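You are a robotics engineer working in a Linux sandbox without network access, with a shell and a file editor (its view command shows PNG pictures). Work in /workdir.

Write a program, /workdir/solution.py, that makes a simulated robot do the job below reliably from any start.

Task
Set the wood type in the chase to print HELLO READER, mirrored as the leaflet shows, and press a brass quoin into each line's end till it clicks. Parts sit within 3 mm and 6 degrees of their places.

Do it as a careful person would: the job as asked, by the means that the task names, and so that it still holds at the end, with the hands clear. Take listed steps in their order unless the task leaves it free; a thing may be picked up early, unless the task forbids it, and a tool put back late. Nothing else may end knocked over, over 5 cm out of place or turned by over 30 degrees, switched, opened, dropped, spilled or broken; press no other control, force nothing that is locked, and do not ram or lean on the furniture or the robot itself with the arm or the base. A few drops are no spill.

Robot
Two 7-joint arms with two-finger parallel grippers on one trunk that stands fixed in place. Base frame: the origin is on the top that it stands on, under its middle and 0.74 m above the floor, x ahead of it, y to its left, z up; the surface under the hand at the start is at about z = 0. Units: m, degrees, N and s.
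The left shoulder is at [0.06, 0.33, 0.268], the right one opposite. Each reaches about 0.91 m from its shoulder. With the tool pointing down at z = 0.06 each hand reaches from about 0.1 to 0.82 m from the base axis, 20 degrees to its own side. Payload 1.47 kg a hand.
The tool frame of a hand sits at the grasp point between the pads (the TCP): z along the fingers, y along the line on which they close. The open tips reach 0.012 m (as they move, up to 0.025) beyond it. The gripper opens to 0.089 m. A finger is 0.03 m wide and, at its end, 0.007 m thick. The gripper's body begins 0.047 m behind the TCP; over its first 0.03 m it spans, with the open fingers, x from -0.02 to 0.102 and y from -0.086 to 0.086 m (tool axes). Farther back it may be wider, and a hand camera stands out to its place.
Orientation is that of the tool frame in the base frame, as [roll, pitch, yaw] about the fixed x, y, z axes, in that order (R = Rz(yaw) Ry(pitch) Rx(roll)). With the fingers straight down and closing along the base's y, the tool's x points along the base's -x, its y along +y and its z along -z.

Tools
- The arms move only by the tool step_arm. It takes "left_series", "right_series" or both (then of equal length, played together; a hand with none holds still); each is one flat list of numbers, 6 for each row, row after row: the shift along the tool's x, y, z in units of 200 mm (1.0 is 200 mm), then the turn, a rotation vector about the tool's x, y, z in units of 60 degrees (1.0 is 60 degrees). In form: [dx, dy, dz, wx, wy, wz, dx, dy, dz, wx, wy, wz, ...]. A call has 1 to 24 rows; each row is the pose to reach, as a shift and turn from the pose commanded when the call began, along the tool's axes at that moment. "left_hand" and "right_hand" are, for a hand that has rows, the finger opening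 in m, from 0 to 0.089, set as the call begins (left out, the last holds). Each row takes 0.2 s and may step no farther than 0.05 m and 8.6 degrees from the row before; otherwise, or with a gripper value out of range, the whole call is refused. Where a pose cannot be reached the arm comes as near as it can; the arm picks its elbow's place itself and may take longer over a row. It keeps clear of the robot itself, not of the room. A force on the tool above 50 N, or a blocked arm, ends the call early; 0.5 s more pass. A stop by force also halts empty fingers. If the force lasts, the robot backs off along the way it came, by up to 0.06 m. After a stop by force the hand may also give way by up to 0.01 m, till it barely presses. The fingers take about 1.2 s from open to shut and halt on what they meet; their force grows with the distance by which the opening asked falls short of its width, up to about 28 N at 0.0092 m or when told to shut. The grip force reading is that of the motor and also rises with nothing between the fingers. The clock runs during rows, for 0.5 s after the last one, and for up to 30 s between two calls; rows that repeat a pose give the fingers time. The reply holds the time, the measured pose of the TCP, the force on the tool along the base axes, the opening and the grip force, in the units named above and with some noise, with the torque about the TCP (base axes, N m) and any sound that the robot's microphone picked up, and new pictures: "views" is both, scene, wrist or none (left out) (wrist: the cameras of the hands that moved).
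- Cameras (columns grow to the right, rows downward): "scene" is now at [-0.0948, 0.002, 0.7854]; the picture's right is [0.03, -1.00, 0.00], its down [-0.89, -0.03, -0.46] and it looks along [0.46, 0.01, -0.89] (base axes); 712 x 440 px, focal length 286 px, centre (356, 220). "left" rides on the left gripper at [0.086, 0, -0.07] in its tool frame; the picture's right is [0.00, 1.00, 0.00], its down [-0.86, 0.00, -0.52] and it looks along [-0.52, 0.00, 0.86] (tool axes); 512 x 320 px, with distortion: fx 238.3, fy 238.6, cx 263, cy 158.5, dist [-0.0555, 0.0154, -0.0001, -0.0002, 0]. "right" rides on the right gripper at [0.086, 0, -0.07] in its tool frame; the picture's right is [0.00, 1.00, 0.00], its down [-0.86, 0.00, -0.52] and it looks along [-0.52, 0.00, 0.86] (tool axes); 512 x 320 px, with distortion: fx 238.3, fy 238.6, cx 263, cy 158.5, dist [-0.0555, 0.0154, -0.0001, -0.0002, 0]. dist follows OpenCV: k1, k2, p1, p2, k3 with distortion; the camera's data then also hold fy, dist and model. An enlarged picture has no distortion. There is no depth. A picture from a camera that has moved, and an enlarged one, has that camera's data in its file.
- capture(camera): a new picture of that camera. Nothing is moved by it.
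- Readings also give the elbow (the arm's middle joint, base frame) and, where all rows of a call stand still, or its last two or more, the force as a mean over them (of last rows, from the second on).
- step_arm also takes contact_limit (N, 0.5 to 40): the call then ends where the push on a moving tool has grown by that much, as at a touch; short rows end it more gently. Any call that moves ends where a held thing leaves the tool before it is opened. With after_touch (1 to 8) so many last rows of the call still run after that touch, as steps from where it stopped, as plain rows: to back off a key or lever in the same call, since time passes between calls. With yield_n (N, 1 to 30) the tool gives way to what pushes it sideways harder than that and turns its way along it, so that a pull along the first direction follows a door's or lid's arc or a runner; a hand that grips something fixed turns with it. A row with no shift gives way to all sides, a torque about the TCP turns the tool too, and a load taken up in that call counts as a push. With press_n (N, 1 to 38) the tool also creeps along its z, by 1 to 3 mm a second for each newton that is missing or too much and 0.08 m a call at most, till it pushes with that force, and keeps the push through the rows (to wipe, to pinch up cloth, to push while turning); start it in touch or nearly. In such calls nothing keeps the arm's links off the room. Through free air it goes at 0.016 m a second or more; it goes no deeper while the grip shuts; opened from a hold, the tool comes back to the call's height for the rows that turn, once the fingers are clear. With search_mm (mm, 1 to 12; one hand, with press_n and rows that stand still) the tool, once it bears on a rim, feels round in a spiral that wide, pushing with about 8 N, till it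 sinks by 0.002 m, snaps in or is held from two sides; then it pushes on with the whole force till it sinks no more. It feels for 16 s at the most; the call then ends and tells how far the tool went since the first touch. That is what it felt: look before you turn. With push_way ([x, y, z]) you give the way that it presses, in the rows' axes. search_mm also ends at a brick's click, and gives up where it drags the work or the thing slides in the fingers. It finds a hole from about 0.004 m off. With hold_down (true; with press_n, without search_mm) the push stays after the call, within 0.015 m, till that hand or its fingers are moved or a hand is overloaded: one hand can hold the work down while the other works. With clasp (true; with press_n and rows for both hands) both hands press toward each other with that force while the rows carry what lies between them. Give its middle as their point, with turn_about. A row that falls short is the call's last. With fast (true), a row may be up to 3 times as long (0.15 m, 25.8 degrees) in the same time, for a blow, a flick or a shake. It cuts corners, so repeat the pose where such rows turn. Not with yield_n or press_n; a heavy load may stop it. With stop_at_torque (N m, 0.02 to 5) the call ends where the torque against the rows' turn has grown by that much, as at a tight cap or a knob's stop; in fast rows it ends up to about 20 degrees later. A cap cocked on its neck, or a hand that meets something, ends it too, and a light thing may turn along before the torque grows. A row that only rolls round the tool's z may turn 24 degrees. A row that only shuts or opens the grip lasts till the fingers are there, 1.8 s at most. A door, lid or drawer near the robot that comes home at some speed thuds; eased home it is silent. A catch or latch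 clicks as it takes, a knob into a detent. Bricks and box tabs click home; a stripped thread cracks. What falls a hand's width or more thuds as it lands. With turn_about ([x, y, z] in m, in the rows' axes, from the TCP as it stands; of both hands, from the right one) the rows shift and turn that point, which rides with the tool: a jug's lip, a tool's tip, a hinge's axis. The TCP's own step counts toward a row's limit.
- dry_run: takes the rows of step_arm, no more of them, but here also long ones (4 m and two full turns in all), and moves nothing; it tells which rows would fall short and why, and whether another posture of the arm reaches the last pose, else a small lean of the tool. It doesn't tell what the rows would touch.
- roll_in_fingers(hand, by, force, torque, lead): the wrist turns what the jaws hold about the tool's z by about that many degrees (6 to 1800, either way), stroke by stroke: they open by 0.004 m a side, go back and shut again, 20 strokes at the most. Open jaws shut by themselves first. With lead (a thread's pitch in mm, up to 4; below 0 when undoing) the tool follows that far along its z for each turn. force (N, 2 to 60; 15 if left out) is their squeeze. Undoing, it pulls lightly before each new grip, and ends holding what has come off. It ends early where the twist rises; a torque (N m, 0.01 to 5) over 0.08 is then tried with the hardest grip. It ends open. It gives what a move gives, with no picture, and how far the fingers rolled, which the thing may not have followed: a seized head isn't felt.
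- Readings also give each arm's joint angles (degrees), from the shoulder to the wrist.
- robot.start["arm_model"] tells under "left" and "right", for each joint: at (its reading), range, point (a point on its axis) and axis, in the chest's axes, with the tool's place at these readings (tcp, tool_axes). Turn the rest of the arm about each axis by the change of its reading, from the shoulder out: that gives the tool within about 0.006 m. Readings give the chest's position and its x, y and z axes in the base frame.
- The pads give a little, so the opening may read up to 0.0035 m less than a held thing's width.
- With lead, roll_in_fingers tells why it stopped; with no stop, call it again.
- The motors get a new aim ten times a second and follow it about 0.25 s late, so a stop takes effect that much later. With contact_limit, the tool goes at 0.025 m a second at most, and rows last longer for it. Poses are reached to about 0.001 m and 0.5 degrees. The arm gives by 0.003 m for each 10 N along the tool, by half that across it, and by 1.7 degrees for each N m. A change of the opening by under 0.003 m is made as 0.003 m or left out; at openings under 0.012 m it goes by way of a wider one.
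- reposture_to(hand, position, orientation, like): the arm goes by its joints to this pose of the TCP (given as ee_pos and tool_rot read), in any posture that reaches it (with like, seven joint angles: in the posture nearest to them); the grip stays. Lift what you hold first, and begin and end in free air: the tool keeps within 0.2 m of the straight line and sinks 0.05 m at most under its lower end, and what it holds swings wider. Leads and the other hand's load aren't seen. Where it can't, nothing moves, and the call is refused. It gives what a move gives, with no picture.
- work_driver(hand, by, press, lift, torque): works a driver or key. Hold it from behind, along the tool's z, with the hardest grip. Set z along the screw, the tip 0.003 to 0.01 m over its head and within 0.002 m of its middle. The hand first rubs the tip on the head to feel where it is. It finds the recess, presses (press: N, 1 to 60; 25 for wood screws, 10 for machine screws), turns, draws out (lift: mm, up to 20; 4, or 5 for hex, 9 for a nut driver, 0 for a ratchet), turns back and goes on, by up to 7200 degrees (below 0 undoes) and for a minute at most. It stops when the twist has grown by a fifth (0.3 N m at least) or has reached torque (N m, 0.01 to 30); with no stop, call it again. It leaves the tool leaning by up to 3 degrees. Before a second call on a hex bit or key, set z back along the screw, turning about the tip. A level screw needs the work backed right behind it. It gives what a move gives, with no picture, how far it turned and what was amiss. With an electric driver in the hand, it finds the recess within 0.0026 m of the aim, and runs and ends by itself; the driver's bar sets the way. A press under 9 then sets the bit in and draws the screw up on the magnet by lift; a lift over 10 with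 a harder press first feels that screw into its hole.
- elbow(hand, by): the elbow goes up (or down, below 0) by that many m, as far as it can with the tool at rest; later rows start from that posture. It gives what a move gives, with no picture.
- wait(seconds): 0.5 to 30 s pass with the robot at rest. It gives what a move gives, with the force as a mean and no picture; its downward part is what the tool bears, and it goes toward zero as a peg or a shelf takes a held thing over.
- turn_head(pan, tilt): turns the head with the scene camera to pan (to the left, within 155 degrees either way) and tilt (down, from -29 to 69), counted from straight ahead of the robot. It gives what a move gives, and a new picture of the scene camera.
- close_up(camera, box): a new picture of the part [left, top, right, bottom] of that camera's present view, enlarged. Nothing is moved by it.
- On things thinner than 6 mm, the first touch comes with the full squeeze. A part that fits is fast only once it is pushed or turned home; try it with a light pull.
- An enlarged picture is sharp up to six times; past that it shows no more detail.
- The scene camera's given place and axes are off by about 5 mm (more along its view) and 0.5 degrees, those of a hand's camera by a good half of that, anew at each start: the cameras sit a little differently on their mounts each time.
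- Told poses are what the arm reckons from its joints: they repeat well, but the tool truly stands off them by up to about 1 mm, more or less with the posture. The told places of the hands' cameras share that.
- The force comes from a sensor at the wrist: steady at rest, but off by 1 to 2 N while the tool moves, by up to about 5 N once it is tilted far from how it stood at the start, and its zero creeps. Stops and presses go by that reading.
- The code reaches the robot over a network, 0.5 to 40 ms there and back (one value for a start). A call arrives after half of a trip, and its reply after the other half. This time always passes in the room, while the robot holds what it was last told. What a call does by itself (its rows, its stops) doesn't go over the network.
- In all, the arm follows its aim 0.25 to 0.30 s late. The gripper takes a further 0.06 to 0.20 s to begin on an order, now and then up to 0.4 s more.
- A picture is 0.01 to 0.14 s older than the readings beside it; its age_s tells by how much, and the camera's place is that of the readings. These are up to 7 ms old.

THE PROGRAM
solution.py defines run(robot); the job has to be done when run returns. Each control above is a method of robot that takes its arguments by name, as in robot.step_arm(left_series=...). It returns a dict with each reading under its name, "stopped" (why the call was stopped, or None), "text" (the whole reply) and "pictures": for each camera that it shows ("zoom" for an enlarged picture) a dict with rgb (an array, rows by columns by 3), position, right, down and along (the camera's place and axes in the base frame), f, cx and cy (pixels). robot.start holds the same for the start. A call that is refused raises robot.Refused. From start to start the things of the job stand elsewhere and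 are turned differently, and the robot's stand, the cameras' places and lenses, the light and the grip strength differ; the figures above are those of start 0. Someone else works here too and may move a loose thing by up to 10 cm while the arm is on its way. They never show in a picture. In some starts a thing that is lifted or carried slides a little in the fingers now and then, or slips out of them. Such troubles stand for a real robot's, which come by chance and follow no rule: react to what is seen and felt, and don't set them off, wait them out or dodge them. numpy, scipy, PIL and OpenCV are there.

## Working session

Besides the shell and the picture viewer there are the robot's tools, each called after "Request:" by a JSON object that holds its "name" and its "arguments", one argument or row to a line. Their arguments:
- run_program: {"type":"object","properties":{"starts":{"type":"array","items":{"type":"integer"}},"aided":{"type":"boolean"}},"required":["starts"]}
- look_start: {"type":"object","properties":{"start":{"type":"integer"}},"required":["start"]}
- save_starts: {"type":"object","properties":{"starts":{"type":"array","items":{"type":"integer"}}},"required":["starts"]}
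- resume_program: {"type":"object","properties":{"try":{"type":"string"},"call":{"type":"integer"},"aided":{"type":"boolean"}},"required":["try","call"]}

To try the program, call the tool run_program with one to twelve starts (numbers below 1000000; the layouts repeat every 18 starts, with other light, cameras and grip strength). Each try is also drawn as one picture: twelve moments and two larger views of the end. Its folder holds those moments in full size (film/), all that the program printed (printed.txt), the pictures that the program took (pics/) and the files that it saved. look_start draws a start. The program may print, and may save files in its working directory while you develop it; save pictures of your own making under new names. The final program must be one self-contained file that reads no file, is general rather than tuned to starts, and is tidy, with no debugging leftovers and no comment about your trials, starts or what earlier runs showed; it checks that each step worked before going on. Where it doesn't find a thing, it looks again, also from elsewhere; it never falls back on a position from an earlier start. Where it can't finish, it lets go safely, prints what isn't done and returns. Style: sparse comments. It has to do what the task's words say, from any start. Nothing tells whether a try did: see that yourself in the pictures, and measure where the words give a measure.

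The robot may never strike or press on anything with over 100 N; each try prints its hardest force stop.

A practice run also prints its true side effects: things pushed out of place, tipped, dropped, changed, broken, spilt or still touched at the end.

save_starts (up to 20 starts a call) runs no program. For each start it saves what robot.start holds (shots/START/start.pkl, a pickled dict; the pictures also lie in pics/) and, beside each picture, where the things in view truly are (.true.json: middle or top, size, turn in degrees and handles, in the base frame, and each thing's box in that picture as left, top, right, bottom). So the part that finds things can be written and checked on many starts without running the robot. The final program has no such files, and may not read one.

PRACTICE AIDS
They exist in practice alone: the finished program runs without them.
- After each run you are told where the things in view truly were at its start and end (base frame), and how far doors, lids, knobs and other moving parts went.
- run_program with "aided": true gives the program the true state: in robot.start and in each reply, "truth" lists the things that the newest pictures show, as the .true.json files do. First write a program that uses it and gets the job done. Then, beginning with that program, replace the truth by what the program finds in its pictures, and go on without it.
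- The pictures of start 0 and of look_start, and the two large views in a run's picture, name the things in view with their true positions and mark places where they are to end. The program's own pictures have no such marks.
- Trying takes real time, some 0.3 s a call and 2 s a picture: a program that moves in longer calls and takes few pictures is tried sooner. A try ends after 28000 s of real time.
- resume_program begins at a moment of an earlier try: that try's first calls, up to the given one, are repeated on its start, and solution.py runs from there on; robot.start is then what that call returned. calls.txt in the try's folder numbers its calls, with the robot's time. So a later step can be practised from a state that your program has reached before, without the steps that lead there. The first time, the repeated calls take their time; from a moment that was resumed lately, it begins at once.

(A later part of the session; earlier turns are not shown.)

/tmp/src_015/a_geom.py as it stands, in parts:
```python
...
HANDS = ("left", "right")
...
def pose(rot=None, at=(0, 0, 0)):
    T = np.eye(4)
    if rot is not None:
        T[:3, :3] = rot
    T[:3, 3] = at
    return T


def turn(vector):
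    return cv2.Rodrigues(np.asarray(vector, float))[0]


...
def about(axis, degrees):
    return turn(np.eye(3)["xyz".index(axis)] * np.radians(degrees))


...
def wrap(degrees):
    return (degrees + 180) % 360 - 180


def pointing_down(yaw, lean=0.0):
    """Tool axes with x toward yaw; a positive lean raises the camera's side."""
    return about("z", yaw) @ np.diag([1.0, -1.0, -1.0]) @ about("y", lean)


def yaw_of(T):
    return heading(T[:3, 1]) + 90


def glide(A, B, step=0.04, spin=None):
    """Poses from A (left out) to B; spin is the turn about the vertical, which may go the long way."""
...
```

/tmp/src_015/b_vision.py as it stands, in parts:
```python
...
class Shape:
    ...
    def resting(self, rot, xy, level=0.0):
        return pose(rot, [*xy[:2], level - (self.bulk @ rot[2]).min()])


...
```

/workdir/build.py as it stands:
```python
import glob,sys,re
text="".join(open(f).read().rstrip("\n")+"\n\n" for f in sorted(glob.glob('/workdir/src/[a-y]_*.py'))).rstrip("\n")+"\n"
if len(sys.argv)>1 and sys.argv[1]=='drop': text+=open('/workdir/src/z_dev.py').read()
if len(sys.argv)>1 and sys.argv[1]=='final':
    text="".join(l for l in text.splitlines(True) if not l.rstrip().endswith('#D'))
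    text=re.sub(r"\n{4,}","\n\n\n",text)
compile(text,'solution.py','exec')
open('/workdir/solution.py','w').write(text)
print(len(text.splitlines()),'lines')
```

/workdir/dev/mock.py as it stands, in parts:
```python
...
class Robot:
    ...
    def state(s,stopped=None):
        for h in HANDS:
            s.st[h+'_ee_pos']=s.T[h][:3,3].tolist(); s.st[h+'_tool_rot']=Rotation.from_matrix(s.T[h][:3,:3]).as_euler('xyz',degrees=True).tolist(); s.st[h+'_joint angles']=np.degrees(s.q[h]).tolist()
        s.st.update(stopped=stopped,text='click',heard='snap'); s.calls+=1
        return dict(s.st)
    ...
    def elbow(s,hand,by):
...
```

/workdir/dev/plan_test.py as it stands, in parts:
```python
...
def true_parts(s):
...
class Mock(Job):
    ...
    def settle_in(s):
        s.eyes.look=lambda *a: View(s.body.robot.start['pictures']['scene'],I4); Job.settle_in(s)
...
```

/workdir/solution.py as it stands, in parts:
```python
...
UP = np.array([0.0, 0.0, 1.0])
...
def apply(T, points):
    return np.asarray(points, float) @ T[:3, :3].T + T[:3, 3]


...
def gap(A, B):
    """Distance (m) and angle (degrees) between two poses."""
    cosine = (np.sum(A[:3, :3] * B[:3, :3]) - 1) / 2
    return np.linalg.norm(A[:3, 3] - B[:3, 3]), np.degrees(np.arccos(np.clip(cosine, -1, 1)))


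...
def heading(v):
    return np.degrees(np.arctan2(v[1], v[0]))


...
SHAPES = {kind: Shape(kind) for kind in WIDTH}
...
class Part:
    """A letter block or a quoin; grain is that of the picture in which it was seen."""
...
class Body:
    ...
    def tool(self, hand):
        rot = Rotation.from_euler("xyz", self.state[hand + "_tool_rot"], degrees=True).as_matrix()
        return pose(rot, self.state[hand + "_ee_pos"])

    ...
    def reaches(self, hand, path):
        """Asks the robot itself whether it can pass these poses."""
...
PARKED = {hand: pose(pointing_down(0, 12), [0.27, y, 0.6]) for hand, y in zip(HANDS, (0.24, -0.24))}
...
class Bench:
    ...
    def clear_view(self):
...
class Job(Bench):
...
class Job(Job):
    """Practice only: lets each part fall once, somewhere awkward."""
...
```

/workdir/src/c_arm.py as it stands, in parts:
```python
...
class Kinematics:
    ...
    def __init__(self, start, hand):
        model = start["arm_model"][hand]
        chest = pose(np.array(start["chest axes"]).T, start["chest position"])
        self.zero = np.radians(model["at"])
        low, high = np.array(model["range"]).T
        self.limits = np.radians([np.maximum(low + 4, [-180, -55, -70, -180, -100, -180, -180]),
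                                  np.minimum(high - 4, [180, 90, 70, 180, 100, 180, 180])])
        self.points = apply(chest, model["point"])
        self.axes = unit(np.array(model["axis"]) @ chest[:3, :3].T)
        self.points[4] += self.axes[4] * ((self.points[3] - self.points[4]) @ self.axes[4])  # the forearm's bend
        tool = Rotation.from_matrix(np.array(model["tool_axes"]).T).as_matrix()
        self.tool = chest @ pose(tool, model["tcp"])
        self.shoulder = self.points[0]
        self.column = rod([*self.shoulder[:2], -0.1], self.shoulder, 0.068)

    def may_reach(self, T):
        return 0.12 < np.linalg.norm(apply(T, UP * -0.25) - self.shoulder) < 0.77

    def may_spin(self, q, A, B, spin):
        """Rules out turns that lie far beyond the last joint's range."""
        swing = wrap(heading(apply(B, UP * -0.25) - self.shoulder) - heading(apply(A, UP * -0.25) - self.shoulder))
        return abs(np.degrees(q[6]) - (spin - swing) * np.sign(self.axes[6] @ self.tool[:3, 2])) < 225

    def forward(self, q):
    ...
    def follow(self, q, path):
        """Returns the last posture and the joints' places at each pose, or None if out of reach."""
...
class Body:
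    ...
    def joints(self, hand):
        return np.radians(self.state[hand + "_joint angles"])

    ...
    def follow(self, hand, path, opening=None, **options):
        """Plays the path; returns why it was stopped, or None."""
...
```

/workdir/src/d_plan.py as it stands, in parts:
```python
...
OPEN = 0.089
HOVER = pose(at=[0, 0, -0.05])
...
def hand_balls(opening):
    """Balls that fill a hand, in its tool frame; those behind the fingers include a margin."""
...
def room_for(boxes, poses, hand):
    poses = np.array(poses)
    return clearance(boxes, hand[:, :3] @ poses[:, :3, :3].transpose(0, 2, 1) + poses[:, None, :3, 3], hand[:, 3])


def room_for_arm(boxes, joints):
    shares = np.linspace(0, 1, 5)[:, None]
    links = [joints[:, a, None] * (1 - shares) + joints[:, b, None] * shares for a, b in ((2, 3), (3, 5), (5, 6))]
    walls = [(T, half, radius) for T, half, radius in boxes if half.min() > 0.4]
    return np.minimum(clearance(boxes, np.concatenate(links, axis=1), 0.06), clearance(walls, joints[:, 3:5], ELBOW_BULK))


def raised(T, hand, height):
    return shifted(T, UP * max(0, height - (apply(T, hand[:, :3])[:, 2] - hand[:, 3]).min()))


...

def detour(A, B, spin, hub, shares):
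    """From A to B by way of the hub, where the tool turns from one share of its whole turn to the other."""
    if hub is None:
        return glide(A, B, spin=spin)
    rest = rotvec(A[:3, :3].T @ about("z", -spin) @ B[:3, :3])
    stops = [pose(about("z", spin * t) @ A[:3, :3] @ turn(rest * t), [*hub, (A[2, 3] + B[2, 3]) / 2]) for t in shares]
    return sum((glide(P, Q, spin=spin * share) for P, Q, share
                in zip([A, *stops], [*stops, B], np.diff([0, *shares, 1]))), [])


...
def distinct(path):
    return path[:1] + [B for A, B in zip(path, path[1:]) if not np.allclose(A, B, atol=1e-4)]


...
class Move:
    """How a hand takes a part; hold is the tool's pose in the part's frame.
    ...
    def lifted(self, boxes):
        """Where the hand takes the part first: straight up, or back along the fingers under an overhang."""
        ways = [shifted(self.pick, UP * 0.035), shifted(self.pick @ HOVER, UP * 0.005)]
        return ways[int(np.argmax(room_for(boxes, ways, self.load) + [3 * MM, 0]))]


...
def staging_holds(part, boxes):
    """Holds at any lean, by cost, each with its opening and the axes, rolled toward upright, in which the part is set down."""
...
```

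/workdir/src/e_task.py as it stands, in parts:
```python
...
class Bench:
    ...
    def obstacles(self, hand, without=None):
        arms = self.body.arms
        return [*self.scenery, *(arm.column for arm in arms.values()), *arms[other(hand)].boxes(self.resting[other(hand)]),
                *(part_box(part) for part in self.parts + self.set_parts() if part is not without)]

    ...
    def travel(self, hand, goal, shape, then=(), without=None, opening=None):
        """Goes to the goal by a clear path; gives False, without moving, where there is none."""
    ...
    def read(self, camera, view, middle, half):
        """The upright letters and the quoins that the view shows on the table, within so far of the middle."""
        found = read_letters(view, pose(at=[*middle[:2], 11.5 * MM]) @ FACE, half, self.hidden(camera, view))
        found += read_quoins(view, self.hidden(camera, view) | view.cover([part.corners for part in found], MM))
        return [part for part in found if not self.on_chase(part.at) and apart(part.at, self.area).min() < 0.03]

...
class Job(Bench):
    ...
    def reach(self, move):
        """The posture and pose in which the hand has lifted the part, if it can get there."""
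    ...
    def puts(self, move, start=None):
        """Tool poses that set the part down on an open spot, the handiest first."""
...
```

```bash
cd /workdir/dev; cat > o11g.py <<'E'
import os; os.environ.setdefault('OYAW','46.4')
from plan_test import *
r=Robot(11); j=Mock(r); j.truth=true_parts(11); j.note=[]; j.settle_in()
O=[p for p in j.parts if p.kind=='O'][0]
hand='right'
boxes=j.obstacles(hand,O); arm=j.body.arms[hand]
qs=[j.body.joints(hand),np.radians([28,-10,21,156,7,33,-91])]
for c,hold,op,rolled in staging_holds(O,boxes):
  pick=O.T@hold; sh=hand_balls(op); desc=glide(pick@HOVER,pick,0.015); B=pick@HOVER
  m=Move(hand,O,hold,op,rolled=rolled); lifted=m.lifted(boxes); lean=np.degrees(np.arcsin(pick[2,0]))
  if (round(yaw_of(pick)),round(lean)) not in ((46,45),(136,-20)): continue
  for q in qs:
    A=arm.forward(q)[0]; short=wrap(yaw_of(B)-yaw_of(A)); print('yaw %.0f lean %.0f'%(yaw_of(pick),lean),np.degrees(q).round(),yaw_of(A))
    for hub,shares,spin,height in itertools.product([(-0.04,-0.158),(-0.15,-0.17)],[(.5,.5),(1,1)],(short,short-np.copysign(360,short)),(0.12,0.31)):
        if not arm.may_spin(q,A,B,spin): continue
        tops = raised(A, sh, height), raised(B, sh, height)
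        path = distinct([A] + glide(A, tops[0]) + detour(*tops, spin, hub, shares) + glide(tops[1], B))[1:]
        rm=room_for(boxes,path,sh).min(); path=path+desc+[lifted]
        n=max(k for k in range(0,len(path)+1) if k==0 or arm.follow(q,path[:k])); f=arm.follow(q,path[:n])
        print('  ',hub,shares[0],round(spin),height,'room %.0f'%(rm*1000),n,len(path),np.degrees(f[0]).round().astype(int),(path[n-1][:3,3]*1000).round(),int(1000*room_for_arm([b for b in boxes if b is not arm.column],f[1]).min()))
E
OX=-0.117 OY=0.017 python o11g.py | cut -c1-260
```

```text
yaw 136 lean -20 [ 31. -30.  -0.  80.  -7. 120.  27.] -0.0028150067169008253
   (-0.04, -0.158) 0.5 136 0.12 room -42 5 29 [ 43 -53   6 110   4 118  18] [ 129. -203.  497.] 12
   (-0.04, -0.158) 0.5 136 0.31 room -58 34 34 [ 70  28  55 118 -28  69   5] [-138.   37.   82.] -42
   (-0.04, -0.158) 1 136 0.12 room -9 36 36 [ 77  24  47 119 -23  67   2] [-138.   37.   82.] -34
   (-0.04, -0.158) 1 136 0.31 room -22 40 40 [ 80  23  44 119 -22  66   0] [-138.   37.   82.] -31
   (-0.15, -0.17) 0.5 136 0.12 room 11 5 31 [ 41 -54   8 106   5 122  22] [ 109. -213.  513.] 12
   (-0.15, -0.17) 0.5 136 0.31 room -2 7 35 [ 44 -54  14 100  14 129  22] [  25. -199.  524.] 12
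   (-0.15, -0.17) 1 136 0.12 room 11 27 36 [ 55  -3  69 120  -2  80 -12] [-141.  -15.  205.] 12
   (-0.15, -0.17) 1 136 0.31 room 11 40 40 [ 72  26  53 119 -26  68   4] [-138.   37.   82.] -40
yaw 136 lean -20 [ 28. -10.  21. 156.   7.  33. -91.] 133.8551516597082
   (-0.04, -0.158) 0.5 3 0.12 room 3 6 24 [ 46 -50  29 167  20  63 -79] [ 140. -115.  147.] 12
   (-0.04, -0.158) 0.5 3 0.31 room -22 11 34 [ 36 -53  22 137  13  95 -84] [ 140. -115.  337.] 12
   (-0.04, -0.158) 1 3 0.12 room 1 7 24 [ 51 -53  36 166  20  68 -71] [ 104. -123.  147.] 12
   (-0.04, -0.158) 1 3 0.31 room -20 11 34 [ 36 -53  24 136  11  95 -83] [ 140. -115.  337.] 12
   (-0.15, -0.17) 0.5 3 0.12 room 1 6 27 [ 46 -49  28 166  21  62 -80] [ 139. -110.  147.] 12
   (-0.15, -0.17) 0.5 3 0.31 room 6 11 37 [ 36 -53  21 136  14  94 -84] [ 139. -110.  337.] 12
   (-0.15, -0.17) 1 3 0.12 room -4 7 27 [ 51 -53  35 166  22  67 -72] [ 103. -118.  147.] 12
   (-0.15, -0.17) 1 3 0.31 room 2 11 37 [ 36 -52  24 136  12  94 -83] [ 139. -110.  337.] 12
yaw 46 lean 45 [ 31. -30.  -0.  80.  -7. 120.  27.] -0.0028150067169008253
   (-0.04, -0.158) 0.5 46 0.12 room 12 3 26 [ 34 -53   8 106  -3 112  31] [ 177. -215.  532.] 12
   (-0.04, -0.158) 0.5 46 0.31 room 12 3 27 [ 34 -50   9 100  -3 115  32] [ 167. -213.  556.] 12
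   (-0.04, -0.158) 1 46 0.12 room 12 2 26 [ 35 -49   5 102  -6 111  26] [ 208. -223.  555.] 12
   (-0.04, -0.158) 1 46 0.31 room 12 2 27 [ 35 -48   5  98  -6 112  26] [ 201. -222.  571.] 12
   (-0.15, -0.17) 0.5 46 0.12 room 12 3 28 [ 34 -51   7 102  -3 116  32] [ 173. -224.  548.] 12
   (-0.15, -0.17) 0.5 46 0.31 room 12 4 29 [ 34 -54  11  99  -1 119  34] [ 130. -217.  556.] 12
   (-0.15, -0.17) 1 46 0.12 room 12 3 28 [ 36 -54   7 105  -4 112  28] [ 173. -224.  548.] 12
   (-0.15, -0.17) 1 46 0.31 room 12 3 29 [ 36 -52   8  99  -4 115  27] [ 165. -222.  567.] 12
yaw 46 lean 45 [ 28. -10.  21. 156.   7.  33. -91.] 133.8551516597082
   (-0.04, -0.158) 0.5 -87 0.12 room 12 5 27 [ 39 -47  20 168  26  57 -80] [ 176. -106.  147.] 12
   (-0.04, -0.158) 0.5 -87 0.31 room 12 10 36 [ 30 -51  15 138  19  90 -79] [ 176. -106.  337.] 12
   (-0.04, -0.158) 1 -87 0.12 room -5 7 30 [ 38 -54  18 173  33  55 -73] [ 176. -106.  147.] 12
   (-0.04, -0.158) 1 -87 0.31 room 12 11 39 [ 27 -50  13 139  22  86 -75] [ 197. -101.  337.] 12
   (-0.15, -0.17) 0.5 -87 0.12 room 12 5 30 [ 39 -45  21 166  25  56 -82] [ 175. -103.  147.] 12
   (-0.15, -0.17) 0.5 -87 0.31 room 12 10 39 [ 31 -50  16 137  18  90 -81] [ 175. -103.  337.] 12
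   (-0.15, -0.17) 1 -87 0.12 room 11 6 29 [ 39 -52  20 171  31  56 -75] [ 168. -104.  147.] 12
   (-0.15, -0.17) 1 -87 0.31 room 12 10 38 [ 29 -48  14 137  20  87 -78] [197. -98. 336.] 12
```

```bash
cd /workdir; sed -i 's/\[-180, -55, -70/[-180, -80, -70/' src/c_arm.py; cd dev; OX=-0.117 OY=0.017 python o11g.py | sed -n '/yaw 46/,$p' | cut -c1-260
```

```text
yaw 46 lean 45 [ 32. -31.  -0.  80.  -7. 120.  27.] -0.00018980031384785434
   (-0.04, -0.158) 0.5 46 0.12 room 12 7 26 [ 41 -76  21 126   8 109  38] [  53. -183.  442.] 12
   (-0.04, -0.158) 0.5 46 0.31 room 12 10 27 [ 42 -79  34 117  19 109  42] [ -59. -136.  447.] 12
   (-0.04, -0.158) 1 46 0.12 room 12 6 26 [ 46 -80  17 129   3 101  27] [  84. -191.  464.] 12
   (-0.04, -0.158) 1 46 0.31 room 12 6 27 [ 46 -75  17 119   3 103  26] [  63. -185.  513.] 12
   (-0.15, -0.17) 0.5 46 0.12 room 12 9 28 [ 40 -80  26 119  15 118  43] [ -21. -192.  444.] 12
   (-0.15, -0.17) 0.5 46 0.31 room 12 12 29 [ 36 -77  35  97  25 126  50] [-150. -170.  469.] 12
   (-0.15, -0.17) 1 46 0.12 room 12 7 28 [ 44 -79  19 122   6 109  30] [  44. -202.  478.] 12
   (-0.15, -0.17) 1 46 0.31 room 12 8 29 [ 45 -77  23 112   9 112  31] [ -10. -193.  513.] 12
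yaw 46 lean 45 [ 28. -10.  21. 156.   7.  33. -91.] 133.8551516597082
   (-0.04, -0.158) 0.5 -87 0.12 room 12 6 27 [ 43 -59  22 173  31  62 -73] [ 140. -115.  147.] 12
   (-0.04, -0.158) 0.5 -87 0.31 room 12 13 36 [ 32 -77  16 147  31 101 -59] [  68. -132.  337.] 12
   (-0.04, -0.158) 1 -87 0.12 room -5 7 30 [ 38 -54  18 173  33  55 -73] [ 176. -106.  147.] 12
   (-0.04, -0.158) 1 -87 0.31 room 12 14 39 [ 26 -73  13 149  31  91 -58] [ 133. -117.  337.] 12
   (-0.15, -0.17) 0.5 -87 0.12 room 12 7 30 [ 50 -66  25 175  34  67 -67] [ 103. -118.  147.] 12
   (-0.15, -0.17) 0.5 -87 0.31 room 12 14 39 [ 35 -79  20 145  33 105 -57] [  31. -133.  337.] 12
   (-0.15, -0.17) 1 -87 0.12 room 11 7 29 [ 44 -64  22 176  36  60 -66] [ 139. -110.  147.] 12
   (-0.15, -0.17) 1 -87 0.31 room 12 13 38 [ 29 -72  15 148  31  94 -59] [ 110. -116.  337.] 12
```

```bash
cd /workdir; python - <<'E'
s=open('src/d_plan.py').read()
a=s.index('def detour'); b=s.index('        if not arm.may_spin')
s=s[:a]+'''def detour(A, B, spin, hubs):
    """From A to B by way of hubs (x, y, share): there the tool is upright and has made that share of its turn."""
    stops = [pose(pointing_down(yaw_of(A) + spin * share), [x, y, min(A[2, 3], B[2, 3])]) for x, y, share in hubs]
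    turns = spin * np.diff([0, *(share for _, _, share in hubs), 1])
    return sum((glide(P, Q, spin=angle) for P, Q, angle in zip([A, *stops], [*stops, B], turns)), [])


def ways(arm, A, B):
    """Lists of hubs: none, then the lane between shoulder and mast where an end lies that far back, then ahead."""
    yield []
    if min(A[0, 3], B[0, 3]) < 0.05:
        lane = [arm.shoulder + about("z", -np.copysign(angle, arm.shoulder[1]))[:, 0] * 0.21 for angle in (45, 90, 135)]
        for shares in ((0.25, 0.5, 0.75), (0, 0, 0), (1, 1, 1)):
            yield [(x, y, share) for (x, y, _), share in zip(lane if B[0, 3] < A[0, 3] else lane[::-1], shares)]
    for x, y in (0.4, arm.shoulder[1] * 0.9), (0.33, 0):
        for shares in ((0.5,), (0, 1), (0,), (1,)):
            yield [(x, y, share) for share in shares]


def routes(arm, q, A, B, hand, boxes, then=()):
    """Clear paths from A to B after which the arm can also pass the poses in then; each with its last posture."""
    ends = room_for(boxes, [A, B], hand)
    if ends[1] < 0 or not arm.may_reach(B):
        return
    short = wrap(yaw_of(B) - yaw_of(A))
    for hubs, spin in itertools.product(ways(arm, A, B), (short, short - np.copysign(360, short))):
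'''+s[b:]
s=s.replace("detour(*tops, spin, hub, shares)","detour(*tops, spin, hubs)")
open('src/d_plan.py','w').write(s)
E
cd dev; cat > o11h.py <<'E'
import os; os.environ.setdefault('OYAW','46.4')
from plan_test import *
r=Robot(11); j=Mock(r); j.truth=true_parts(11); j.note=[]; j.settle_in()
O=[p for p in j.parts if p.kind=='O'][0]
home={h:r.q[h].copy() for h in HANDS}
for yaw,x,y in eval(sys.argv[1]):
  O.T=O.shape.resting(about('z',yaw),(x/1000,y/1000))
  for q in (home['right'],np.radians([28,-10,21,156,7,33,-91]),np.radians([34,8,27,134,-6,39,17])):
    r.q['right']=q; r.T['right']=r.K['right'].forward(q)[0]; j.body.state=r.state(); j.active='right'; out=[]; t=time.time()
    for hand in HANDS[::-1][:int(sys.argv[2])]:
      for c,hold,op,rolled in staging_holds(O,j.obstacles(hand,O)):
        m=Move(hand,O,hold,op,rolled=rolled); st=j.reach(m)
        if st: out.append('%s %.0f/%.0f %s%s'%(hand[0],yaw_of(m.pick),np.degrees(np.arcsin(m.pick[2,0])),np.degrees(st[0]).round().astype(int).tolist(),'+' if next(j.puts(m,st),None) is not None else '-'))
    print(yaw,x,y,'%.0fs'%(time.time()-t),*out,flush=True)
E
(python o11h.py "[(46.4,-117.5,17)]" 1 > /tmp/o1)& python o11h.py "[(42,-116,19)]" 1 > /tmp/o2; wait; cut -c1-330 /tmp/o1 /tmp/o2
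```

```text
46.4 -117.5 17 13s
46.4 -117.5 17 11s
46.4 -117.5 17 12s
42 -116 19 14s
42 -116 19 11s
42 -116 19 12s
```

```bash
cd /workdir/dev; cat > o11g.py <<'E'
import os; os.environ.setdefault('OYAW','42')
from plan_test import *
r=Robot(11); j=Mock(r); j.truth=true_parts(11); j.note=[]; j.settle_in()
O=[p for p in j.parts if p.kind=='O'][0]
hand='right'
boxes=j.obstacles(hand,O); arm=j.body.arms[hand]
qs=[j.body.joints(hand),np.radians([28,-10,21,156,7,33,-91])]
for c,hold,op,rolled in staging_holds(O,boxes):
  pick=O.T@hold; sh=hand_balls(op); desc=glide(pick@HOVER,pick,0.015); B=pick@HOVER
  m=Move(hand,O,hold,op,rolled=rolled); lifted=m.lifted(boxes); lean=np.degrees(np.arcsin(pick[2,0]))
  if (round(yaw_of(pick)),round(lean)) not in ((42,45),(132,-20)): continue
  for q in qs:
    A=arm.forward(q)[0]; short=wrap(yaw_of(B)-yaw_of(A)); print('yaw %.0f lean %.0f'%(yaw_of(pick),lean),np.degrees(q).round(),yaw_of(A))
    for hubs,spin,height in itertools.product(list(ways(arm,A,B))[1:4],(short,short-np.copysign(360,short)),(0.12,0.31)):
        if not arm.may_spin(q,A,B,spin): continue
        tops = raised(A, sh, height), raised(B, sh, height)
        path = distinct([A] + glide(A, tops[0]) + detour(*tops, spin, hubs) + glide(tops[1], B))[1:]
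        rm=room_for(boxes,path,sh); who=np.argmin([room_for([b],path,sh).min() for b in boxes]); path=path+desc+[lifted]
        n=max(k for k in range(0,len(path)+1) if k==0 or arm.follow(q,path[:k])); f=arm.follow(q,path[:n])
        print('  ',hubs[0][2],round(spin),height,'room %.0f'%(rm.min()*1000),who,(path[rm.argmin()][:3,3]*1000).round(),'|',n,len(path),np.degrees(f[0]).round().astype(int),(path[n-1][:3,3]*1000).round(),int(1000*room_for_arm([b for b in boxes if b is not arm.column],f[1]).min()))
E
python o11g.py | cut -c1-200
```

```text
yaw 132 lean -20 [ 32. -31.  -0.  80.  -7. 120.  27.] -0.00018980031384785434
   0.25 132 0.12 room 9 4 [   0. -145.  149.] | 35 35 [ 90  20  32 119 -15  65  -1] [-136.   41.   82.] -27
   0.25 132 0.31 room -10 4 [-112.  -70.  339.] | 35 35 [ 75  25  48 118 -23  67   5] [-136.   41.   82.] -41
   0 132 0.12 room -25 4 [-107.  -93.  149.] | 49 49 [ 74  26  50 118 -24  68   6] [-136.   41.   82.] -42
   0 132 0.31 room -49 4 [-115.  -59.  339.] | 16 49 [ 48 -77  29 136  32 116  69] [ -59. -169.  339.] 12
   1 132 0.12 room -2 4 [  60. -120.  149.] | 42 42 [102  18  19 119 -11  64  -5] [-136.   41.   82.] -20
   1 132 0.31 room -0 4 [-112.  -70.  339.] | 47 47 [ 76  24  47 118 -22  67   4] [-136.   41.   82.] -40
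yaw 132 lean -20 [ 28. -10.  21. 156.   7.  33. -91.] 133.8551516597082
   0.25 -2 0.12 room -1 4 [  60. -120.  146.] | 19 29 [ 47 -53  69 143  44  78 -47] [-112.  -70.  148.] 12
   0.25 -2 0.31 room -0 4 [-112.  -70.  338.] | 19 39 [ 42 -77  28 137  30 115 -70] [ -29. -157.  336.] 12
   0 -2 0.12 room -1 4 [  60. -120.  146.] | 19 29 [ 47 -53  69 143  44  78 -47] [-112.  -70.  148.] 12
   0 -2 0.31 room -0 4 [-112.  -70.  338.] | 20 39 [ 44 -80  29 136  33 118 -68] [ -59. -169.  336.] 12
   1 -2 0.12 room -2 4 [  60. -120.  146.] | 19 29 [ 47 -53  69 143  44  78 -47] [-112.  -70.  148.] 12
   1 -2 0.31 room -0 4 [-112.  -70.  338.] | 19 39 [ 42 -77  28 137  30 115 -70] [ -29. -157.  336.] 12
yaw 42 lean 45 [ 32. -31.  -0.  80.  -7. 120.  27.] -0.00018980031384785434
   0.25 42 0.12 room 12 0 [ 265. -235.  562.] | 25 37 [ 77 -59  64 156  35  64  71] [-117. -111.  148.] 12
   0.25 42 0.31 room 12 0 [ 261. -232.  563.] | 22 36 [ 49 -79  53 126  32  91  49] [-136.  -63.  338.] 12
   0 42 0.12 room 12 0 [ 265. -235.  562.] | 26 39 [ 68 -60  68 150  36  71  84] [-118. -108.  148.] 12
   0 42 0.31 room 12 0 [ 261. -232.  563.] | 16 38 [ 48 -77  29 136  32 116  70] [ -59. -169.  338.] 12
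   1 42 0.12 room 12 0 [ 265. -235.  562.] | 26 37 [ 75 -56  69 154  30  57  71] [-127.  -87.  148.] 12
   1 42 0.31 room 12 0 [ 261. -232.  563.] | 21 36 [ 52 -78  48 129  33  95  44] [-127.  -87.  338.] 12
yaw 42 lean 45 [ 28. -10.  21. 156.   7.  33. -91.] 133.8551516597082
   0.25 -92 0.12 room 9 4 [   0. -145.  146.] | 12 32 [ 53 -75  44 169  43  83 -23] [  30. -132.  146.] 12
   0.25 -92 0.31 room 12 0 [284. -80. 113.] | 17 41 [ 24 -76  29 137  31 114 -39] [  30. -132.  336.] 12
   0 -92 0.12 room -1 4 [  60. -120.  146.] | 16 39 [ 80 -80  50 167  49  88 -43] [ -89. -182.  146.] 12
   0 -92 0.31 room 11 4 [  60. -120.  336.] | 20 48 [ 44 -80  29 136  33 118 -68] [ -59. -169.  336.] 12
   1 -92 0.12 room 12 0 [284. -80. 111.] | 22 41 [ 49 -79  47 169  46  87  15] [  30. -132.  146.] 12
   1 -92 0.31 room 12 0 [284. -80. 113.] | 27 50 [ 16 -79  29 136  33 118  -3] [  30. -132.  336.] 12
```

```bash
cd /workdir; sed -i 's/\[-180, -80, -70/[-180, -62, -70/' src/c_arm.py; cd dev; cat > o11h.py <<'E'
import os; os.environ.setdefault('OYAW','46.4')
from plan_test import *
r=Robot(11); j=Mock(r); j.truth=true_parts(11); j.note=[]; j.settle_in()
O=[p for p in j.parts if p.kind=='O'][0]
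home={h:r.q[h].copy() for h in HANDS}
hand='right'; arm=j.body.arms[hand]
for ang,rad,z,dy in eval(sys.argv[1]):
  r.q['right']=home['right']; r.T['right']=r.K['right'].forward(home['right'])[0]; j.body.state=r.state(); j.active='right'
  goal=pose(pointing_down(ang+dy),[*(arm.shoulder+about('z',ang)[:,0]*rad)[:2],z])
  if not j.travel(hand,goal,hand_balls(OPEN)): print(ang,rad,z,dy,'no way'); continue
  q1=np.degrees(j.body.joints(hand)).round(); j.body.state=r.elbow(hand,0.4); print(ang,rad,z,dy,q1,np.degrees(j.body.joints(hand)).round())
  for yaw,x,y in [(46.4,-117.5,17),(42,-116,19)]:
      O.T=O.shape.resting(about('z',yaw),(x/1000,y/1000)); out=[]; t=time.time()
      for c,hold,op,rolled in staging_holds(O,j.obstacles(hand,O)):
        m=Move(hand,O,hold,op,rolled=rolled); st=j.reach(m)
        if st: out.append('%.0f/%.0f %s%s'%(yaw_of(m.pick),np.degrees(np.arcsin(m.pick[2,0])),np.degrees(st[0]).round().astype(int).tolist()[:3],'+' if next(j.puts(m,st),None) is not None else '-'))
      print('   ',yaw,x,y,'%.0fs'%(time.time()-t),*out,flush=True)
E
(python o11h.py "[(135,0.21,0.2,0),(135,0.24,0.2,-90)]" > /tmp/o1)& python o11h.py "[(135,0.24,0.15,0),(145,0.26,0.2,0)]" > /tmp/o2; wait; cut -c1-330 /tmp/o1 /tmp/o2
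```

```text
135 0.21 0.2 0 no way
135 0.24 0.2 -90 no way
135 0.24 0.15 0 [ 92. -57.  42. 164.  37.  69. -31.] [135. -44.  -0. 167.  -0.  58.   0.]
    46.4 -117.5 17 9s
    42 -116 19 18s 42/36 [71, 17, 67]-
145 0.26 0.2 0 [ 95. -58.  41. 155.  35.  78. -33.] [145. -42.  -0. 157.  -0.  65.   0.]
    46.4 -117.5 17 11s
    42 -116 19 20s 42/36 [87, 10, 50]-
```

```bash
cd /workdir; python build.py; cat >> solution.py <<'E'

def run(robot):
    job = Job(robot); body = job.body
    job.clear_view()
    hand = "right"; arm = body.arms[hand]
    O = Part("O", SHAPES["O"].resting(about("z", 42), (-0.116, 0.019)))
    job.parts = [O]
    def leap(T, q):
        t = body.state["time_s"]
        try:
            body.state = robot.reposture_to(hand=hand, position=T[:3, 3].tolist(), orientation=Rotation.from_matrix(T[:3, :3]).as_euler("xyz", degrees=True).tolist(), like=np.degrees(q).tolist())
            print("leap", np.degrees(q).round(), np.degrees(body.joints(hand)).round(), "%.1f s" % (body.state["time_s"] - t), np.round(gap(T, body.tool(hand)), 3), body.state["stopped"], body.state["text"][:150].replace("\n", " | "))
            return True
        except robot.Refused as e:
            print("refused", np.degrees(q).round(), str(e)[:250])
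    def posture(T):
        az = heading(apply(T, UP * -0.25) - arm.shoulder)
        q = np.radians([az, 10, 0, 130, 0, 50, wrap(az - yaw_of(T))])
        f = arm.follow(q, glide(arm.forward(q)[0], T))
        return f and f[0]
    home = body.joints(hand)
    front = pose(pointing_down(0), [0.35, -0.2, 0.2])
    n = 0
    for c, hold, op, rolled in staging_holds(O, job.obstacles(hand, O)):
        pick = O.T @ hold; key = (round(yaw_of(pick)), round(np.degrees(np.arcsin(pick[2, 0]))))
        if key not in ((42, 45), (132, -20), (42, 36), (-48, 28)): continue
        for height in (0.12, 0.21):
            top = raised(pick @ HOVER, hand_balls(op), height); q = posture(top)
            print(key, height, (top[:3, 3] * 1000).round(), room_for(job.obstacles(hand), [top], hand_balls(op)))
            if q is not None and leap(top, q):
                print("  dry", body.reaches(hand, glide(top, pick @ HOVER) + [pick]))
                n += 1
                leap(PARKED[hand], home) if n % 2 else leap(front, posture(front))
E
```

```text
1902 lines
```

Request:
{"name": "run_program", "arguments": {
  "starts": [11],
  "aided": true
}}

```text
start 11: the program ran to its end; ended at 57 s after 28 calls; force stops 0; side effects: none; picture: runs/017_start11/film.png
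truly, at the start (base frame, m): letter h block middle [0.269, 0.055, 0.012], turned -132.0 degrees; letter e block middle [0.159, -0.15, 0.012], turned 2.0 degrees; letter l block middle [0.387, -0.229, 0.012], turned 124.0 degrees; letter l block middle [0.506, -0.279, 0.012], turned 157.0 degrees; letter r block middle [0.596, -0.204, 0.012], turned 90.0 degrees; letter e block middle [0.357, 0.005, 0.012], turned 121.0 degrees; letter a block middle [0.201, -0.342, 0.012], turned 130.0 degrees; letter d block middle [0.188, 0.042, 0.012], turned -177.0 degrees; letter e block middle [0.194, -0.211, 0.012], turned 125.0 degrees; letter r block middle [0.086, -0.13, 0.012], turned 107.0 degrees; brass quoin middle [0.465, -0.128, 0.008], turned -74.0 degrees; brass quoin middle [0.356, -0.324, 0.008], turned 104.0 degrees; type leaflet middle [0.565, 0.041, 0.133], turned -44.0 degrees; letter f block middle [0.437, -0.362, 0.012], turned -50.0 degrees; blue ball bead middle [0.509, -0.426, 0.016], turned -45.0 degrees; pen end knob middle [0.543, -0.392, 0.016], turned -45.0 degrees
truly, at the end (base frame, m): letter h block middle [0.269, 0.055, 0.012], turned -132.0 degrees; letter e block middle [0.159, -0.15, 0.012], turned 2.0 degrees; letter l block middle [0.387, -0.229, 0.012], turned 124.0 degrees; letter l block middle [0.506, -0.279, 0.012], turned 157.0 degrees; letter o block middle [-0.116, 0.019, 0.012], turned 42.0 degrees; letter r block middle [0.596, -0.204, 0.012], turned 90.0 degrees; letter e block middle [0.357, 0.005, 0.012], turned 121.0 degrees; letter a block middle [0.201, -0.342, 0.012], turned 130.0 degrees; letter d block middle [0.188, 0.042, 0.012], turned -177.0 degrees; letter e block middle [0.194, -0.211, 0.012], turned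 125.0 degrees; letter r block middle [0.086, -0.13, 0.012], turned 107.0 degrees; brass quoin middle [0.465, -0.128, 0.008], turned -74.0 degrees; brass quoin middle [0.356, -0.324, 0.008], turned 104.0 degrees; letter b block middle [0.119, -0.044, 0.012], turned -45.0 degrees; letter p block middle [0.171, 0.093, 0.012], turned -44.0 degrees
.6003] | left_tool_rot: [179.8, -11.8, -0.1] | left_contact_force: [0.5, -0.4, -0.4] | left_ft_torque: [0.06, 0.04
(-48, 28) 0.12 [-142.   48.  149.] [0.012]
refused [122.  19.  -1. 104.  -5.  84. 171.] it found no way there; nothing moved
(-48, 28) 0.21 [-142.   48.  239.] [0.012]
refused [122.  15.  -1.  95.  -5.  97. 170.] it found no way there; nothing moved
(42, 45) 0.12 [-155.  -16.  148.] [0.012]
leap [152.  -1.  -5. 139. -48.  66. 135.] [141.  -1.   6. 139. -48.  67. 135.] 3.8 s [0.001 0.361] None time_s: 28.4 | left_ee_pos: [0.2698, 0.2401, 0.6003] | left_tool_rot: [179.8, -11.8, -0.1] | left_contact_force: [0.4, -0.4, -0.4] | left_ft_torque: [0.05, 0.
  dry True
leap [ 24. -28.   0. 148.   0.  60.  24.] [ 23. -28.   1. 148.   0.  60.  24.] 4.4 s [0.    0.224] None time_s: 32.8 | left_ee_pos: [0.2698, 0.2401, 0.6003] | left_tool_rot: [179.8, -11.8, -0.1] | left_contact_force: [0.3, -0.3, -0.3] | left_ft_torque: [0.05, 0.
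(42, 45) 0.21 [-155.  -16.  238.] [0.012]
leap [151. -10.  -2. 133. -44.  78. 125.] [150. -10.  -1. 133. -44.  78. 125.] 3.7 s [0.001 0.141] None time_s: 36.5 | left_ee_pos: [0.2698, 0.2401, 0.6002] | left_tool_rot: [179.8, -11.8, -0.1] | left_contact_force: [0.4, -0.4, -0.2] | left_ft_torque: [0.05, 0.
  dry True
leap [ 21. -31.   4.  80.  -4. 119.  23.] [ 20. -31.   4.  80.  -3. 119.  22.] 5.3 s [0.001 0.185] None time_s: 41.8 | left_ee_pos: [0.2698, 0.2401, 0.6002] | left_tool_rot: [179.8, -11.8, -0.1] | left_contact_force: [0.5, -0.4, -0.4] | left_ft_torque: [0.05, 0.
(42, 36) 0.12 [-157.  -18.  149.] [0.012]
leap [147.  -5.  -4. 140. -42.  60. 127.] [140.  -5.   3. 140. -42.  60. 127.] 5.6 s [0.    0.191] None time_s: 47.4 | left_ee_pos: [0.2698, 0.2401, 0.6003] | left_tool_rot: [179.8, -11.8, -0.1] | left_contact_force: [0.3, -0.3, -0.4] | left_ft_torque: [0.04, 0.
  dry True
leap [ 24. -28.   0. 148.   0.  60.  24.] [ 23. -28.   1. 148.   1.  60.  23.] 5.6 s [0.001 0.374] None time_s: 53.0 | left_ee_pos: [0.2698, 0.2401, 0.6003] | left_tool_rot: [179.8, -11.8, -0.1] | left_contact_force: [0.3, -0.2, -0.6] | left_ft_torque: [0.03, 0.
(42, 36) 0.21 [-157.  -18.  239.] [0.012]
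leap [146. -13.  -2. 134. -37.  73. 118.] [141. -14.   4. 134. -36.  72. 117.] 4.4 s [0.    0.224] None time_s: 57.4 | left_ee_pos: [0.2698, 0.2401, 0.6003] | left_tool_rot: [179.8, -11.9, -0.1] | left_contact_force: [0.4, -0.6, -0.4] | left_ft_torque: [0.09, 0.
  dry True
refused [ 21. -31.   4.  80.  -4. 119.  23.] it found no way there; nothing moved
```

```bash
cd /workdir; ls; wc -l src/*; cat build.py; ls runs | tail -20
```

```text
build.py
dev
pics
runs
shots
solution.py
src
start0
  130 src/a_geom.py
  610 src/b_vision.py
  235 src/c_arm.py
  213 src/d_plan.py
  710 src/e_task.py
   34 src/z_dev.py
 1932 total
import glob,sys,re
text="".join(open(f).read().rstrip("\n")+"\n\n" for f in sorted(glob.glob('/workdir/src/[a-y]_*.py'))).rstrip("\n")+"\n"
if len(sys.argv)>1 and sys.argv[1]=='drop': text+=open('/workdir/src/z_dev.py').read()
if len(sys.argv)>1 and sys.argv[1]=='final':
    text="".join(l for l in text.splitlines(True) if not l.rstrip().endswith('#D'))
    text=re.sub(r"\n{4,}","\n\n\n",text)
compile(text,'solution.py','exec')
open('/workdir/solution.py','w').write(text)
print(len(text.splitlines()),'lines')
010_start0
011_start0
012_start0
013_start0
014_start109
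014_start110
014_start111
014_start112
014_start113
014_start114
014_start115
014_start116
014_start117
014_start118
014_start119
014_start120
015_start112
016_start114
016_start29
017_start11
```

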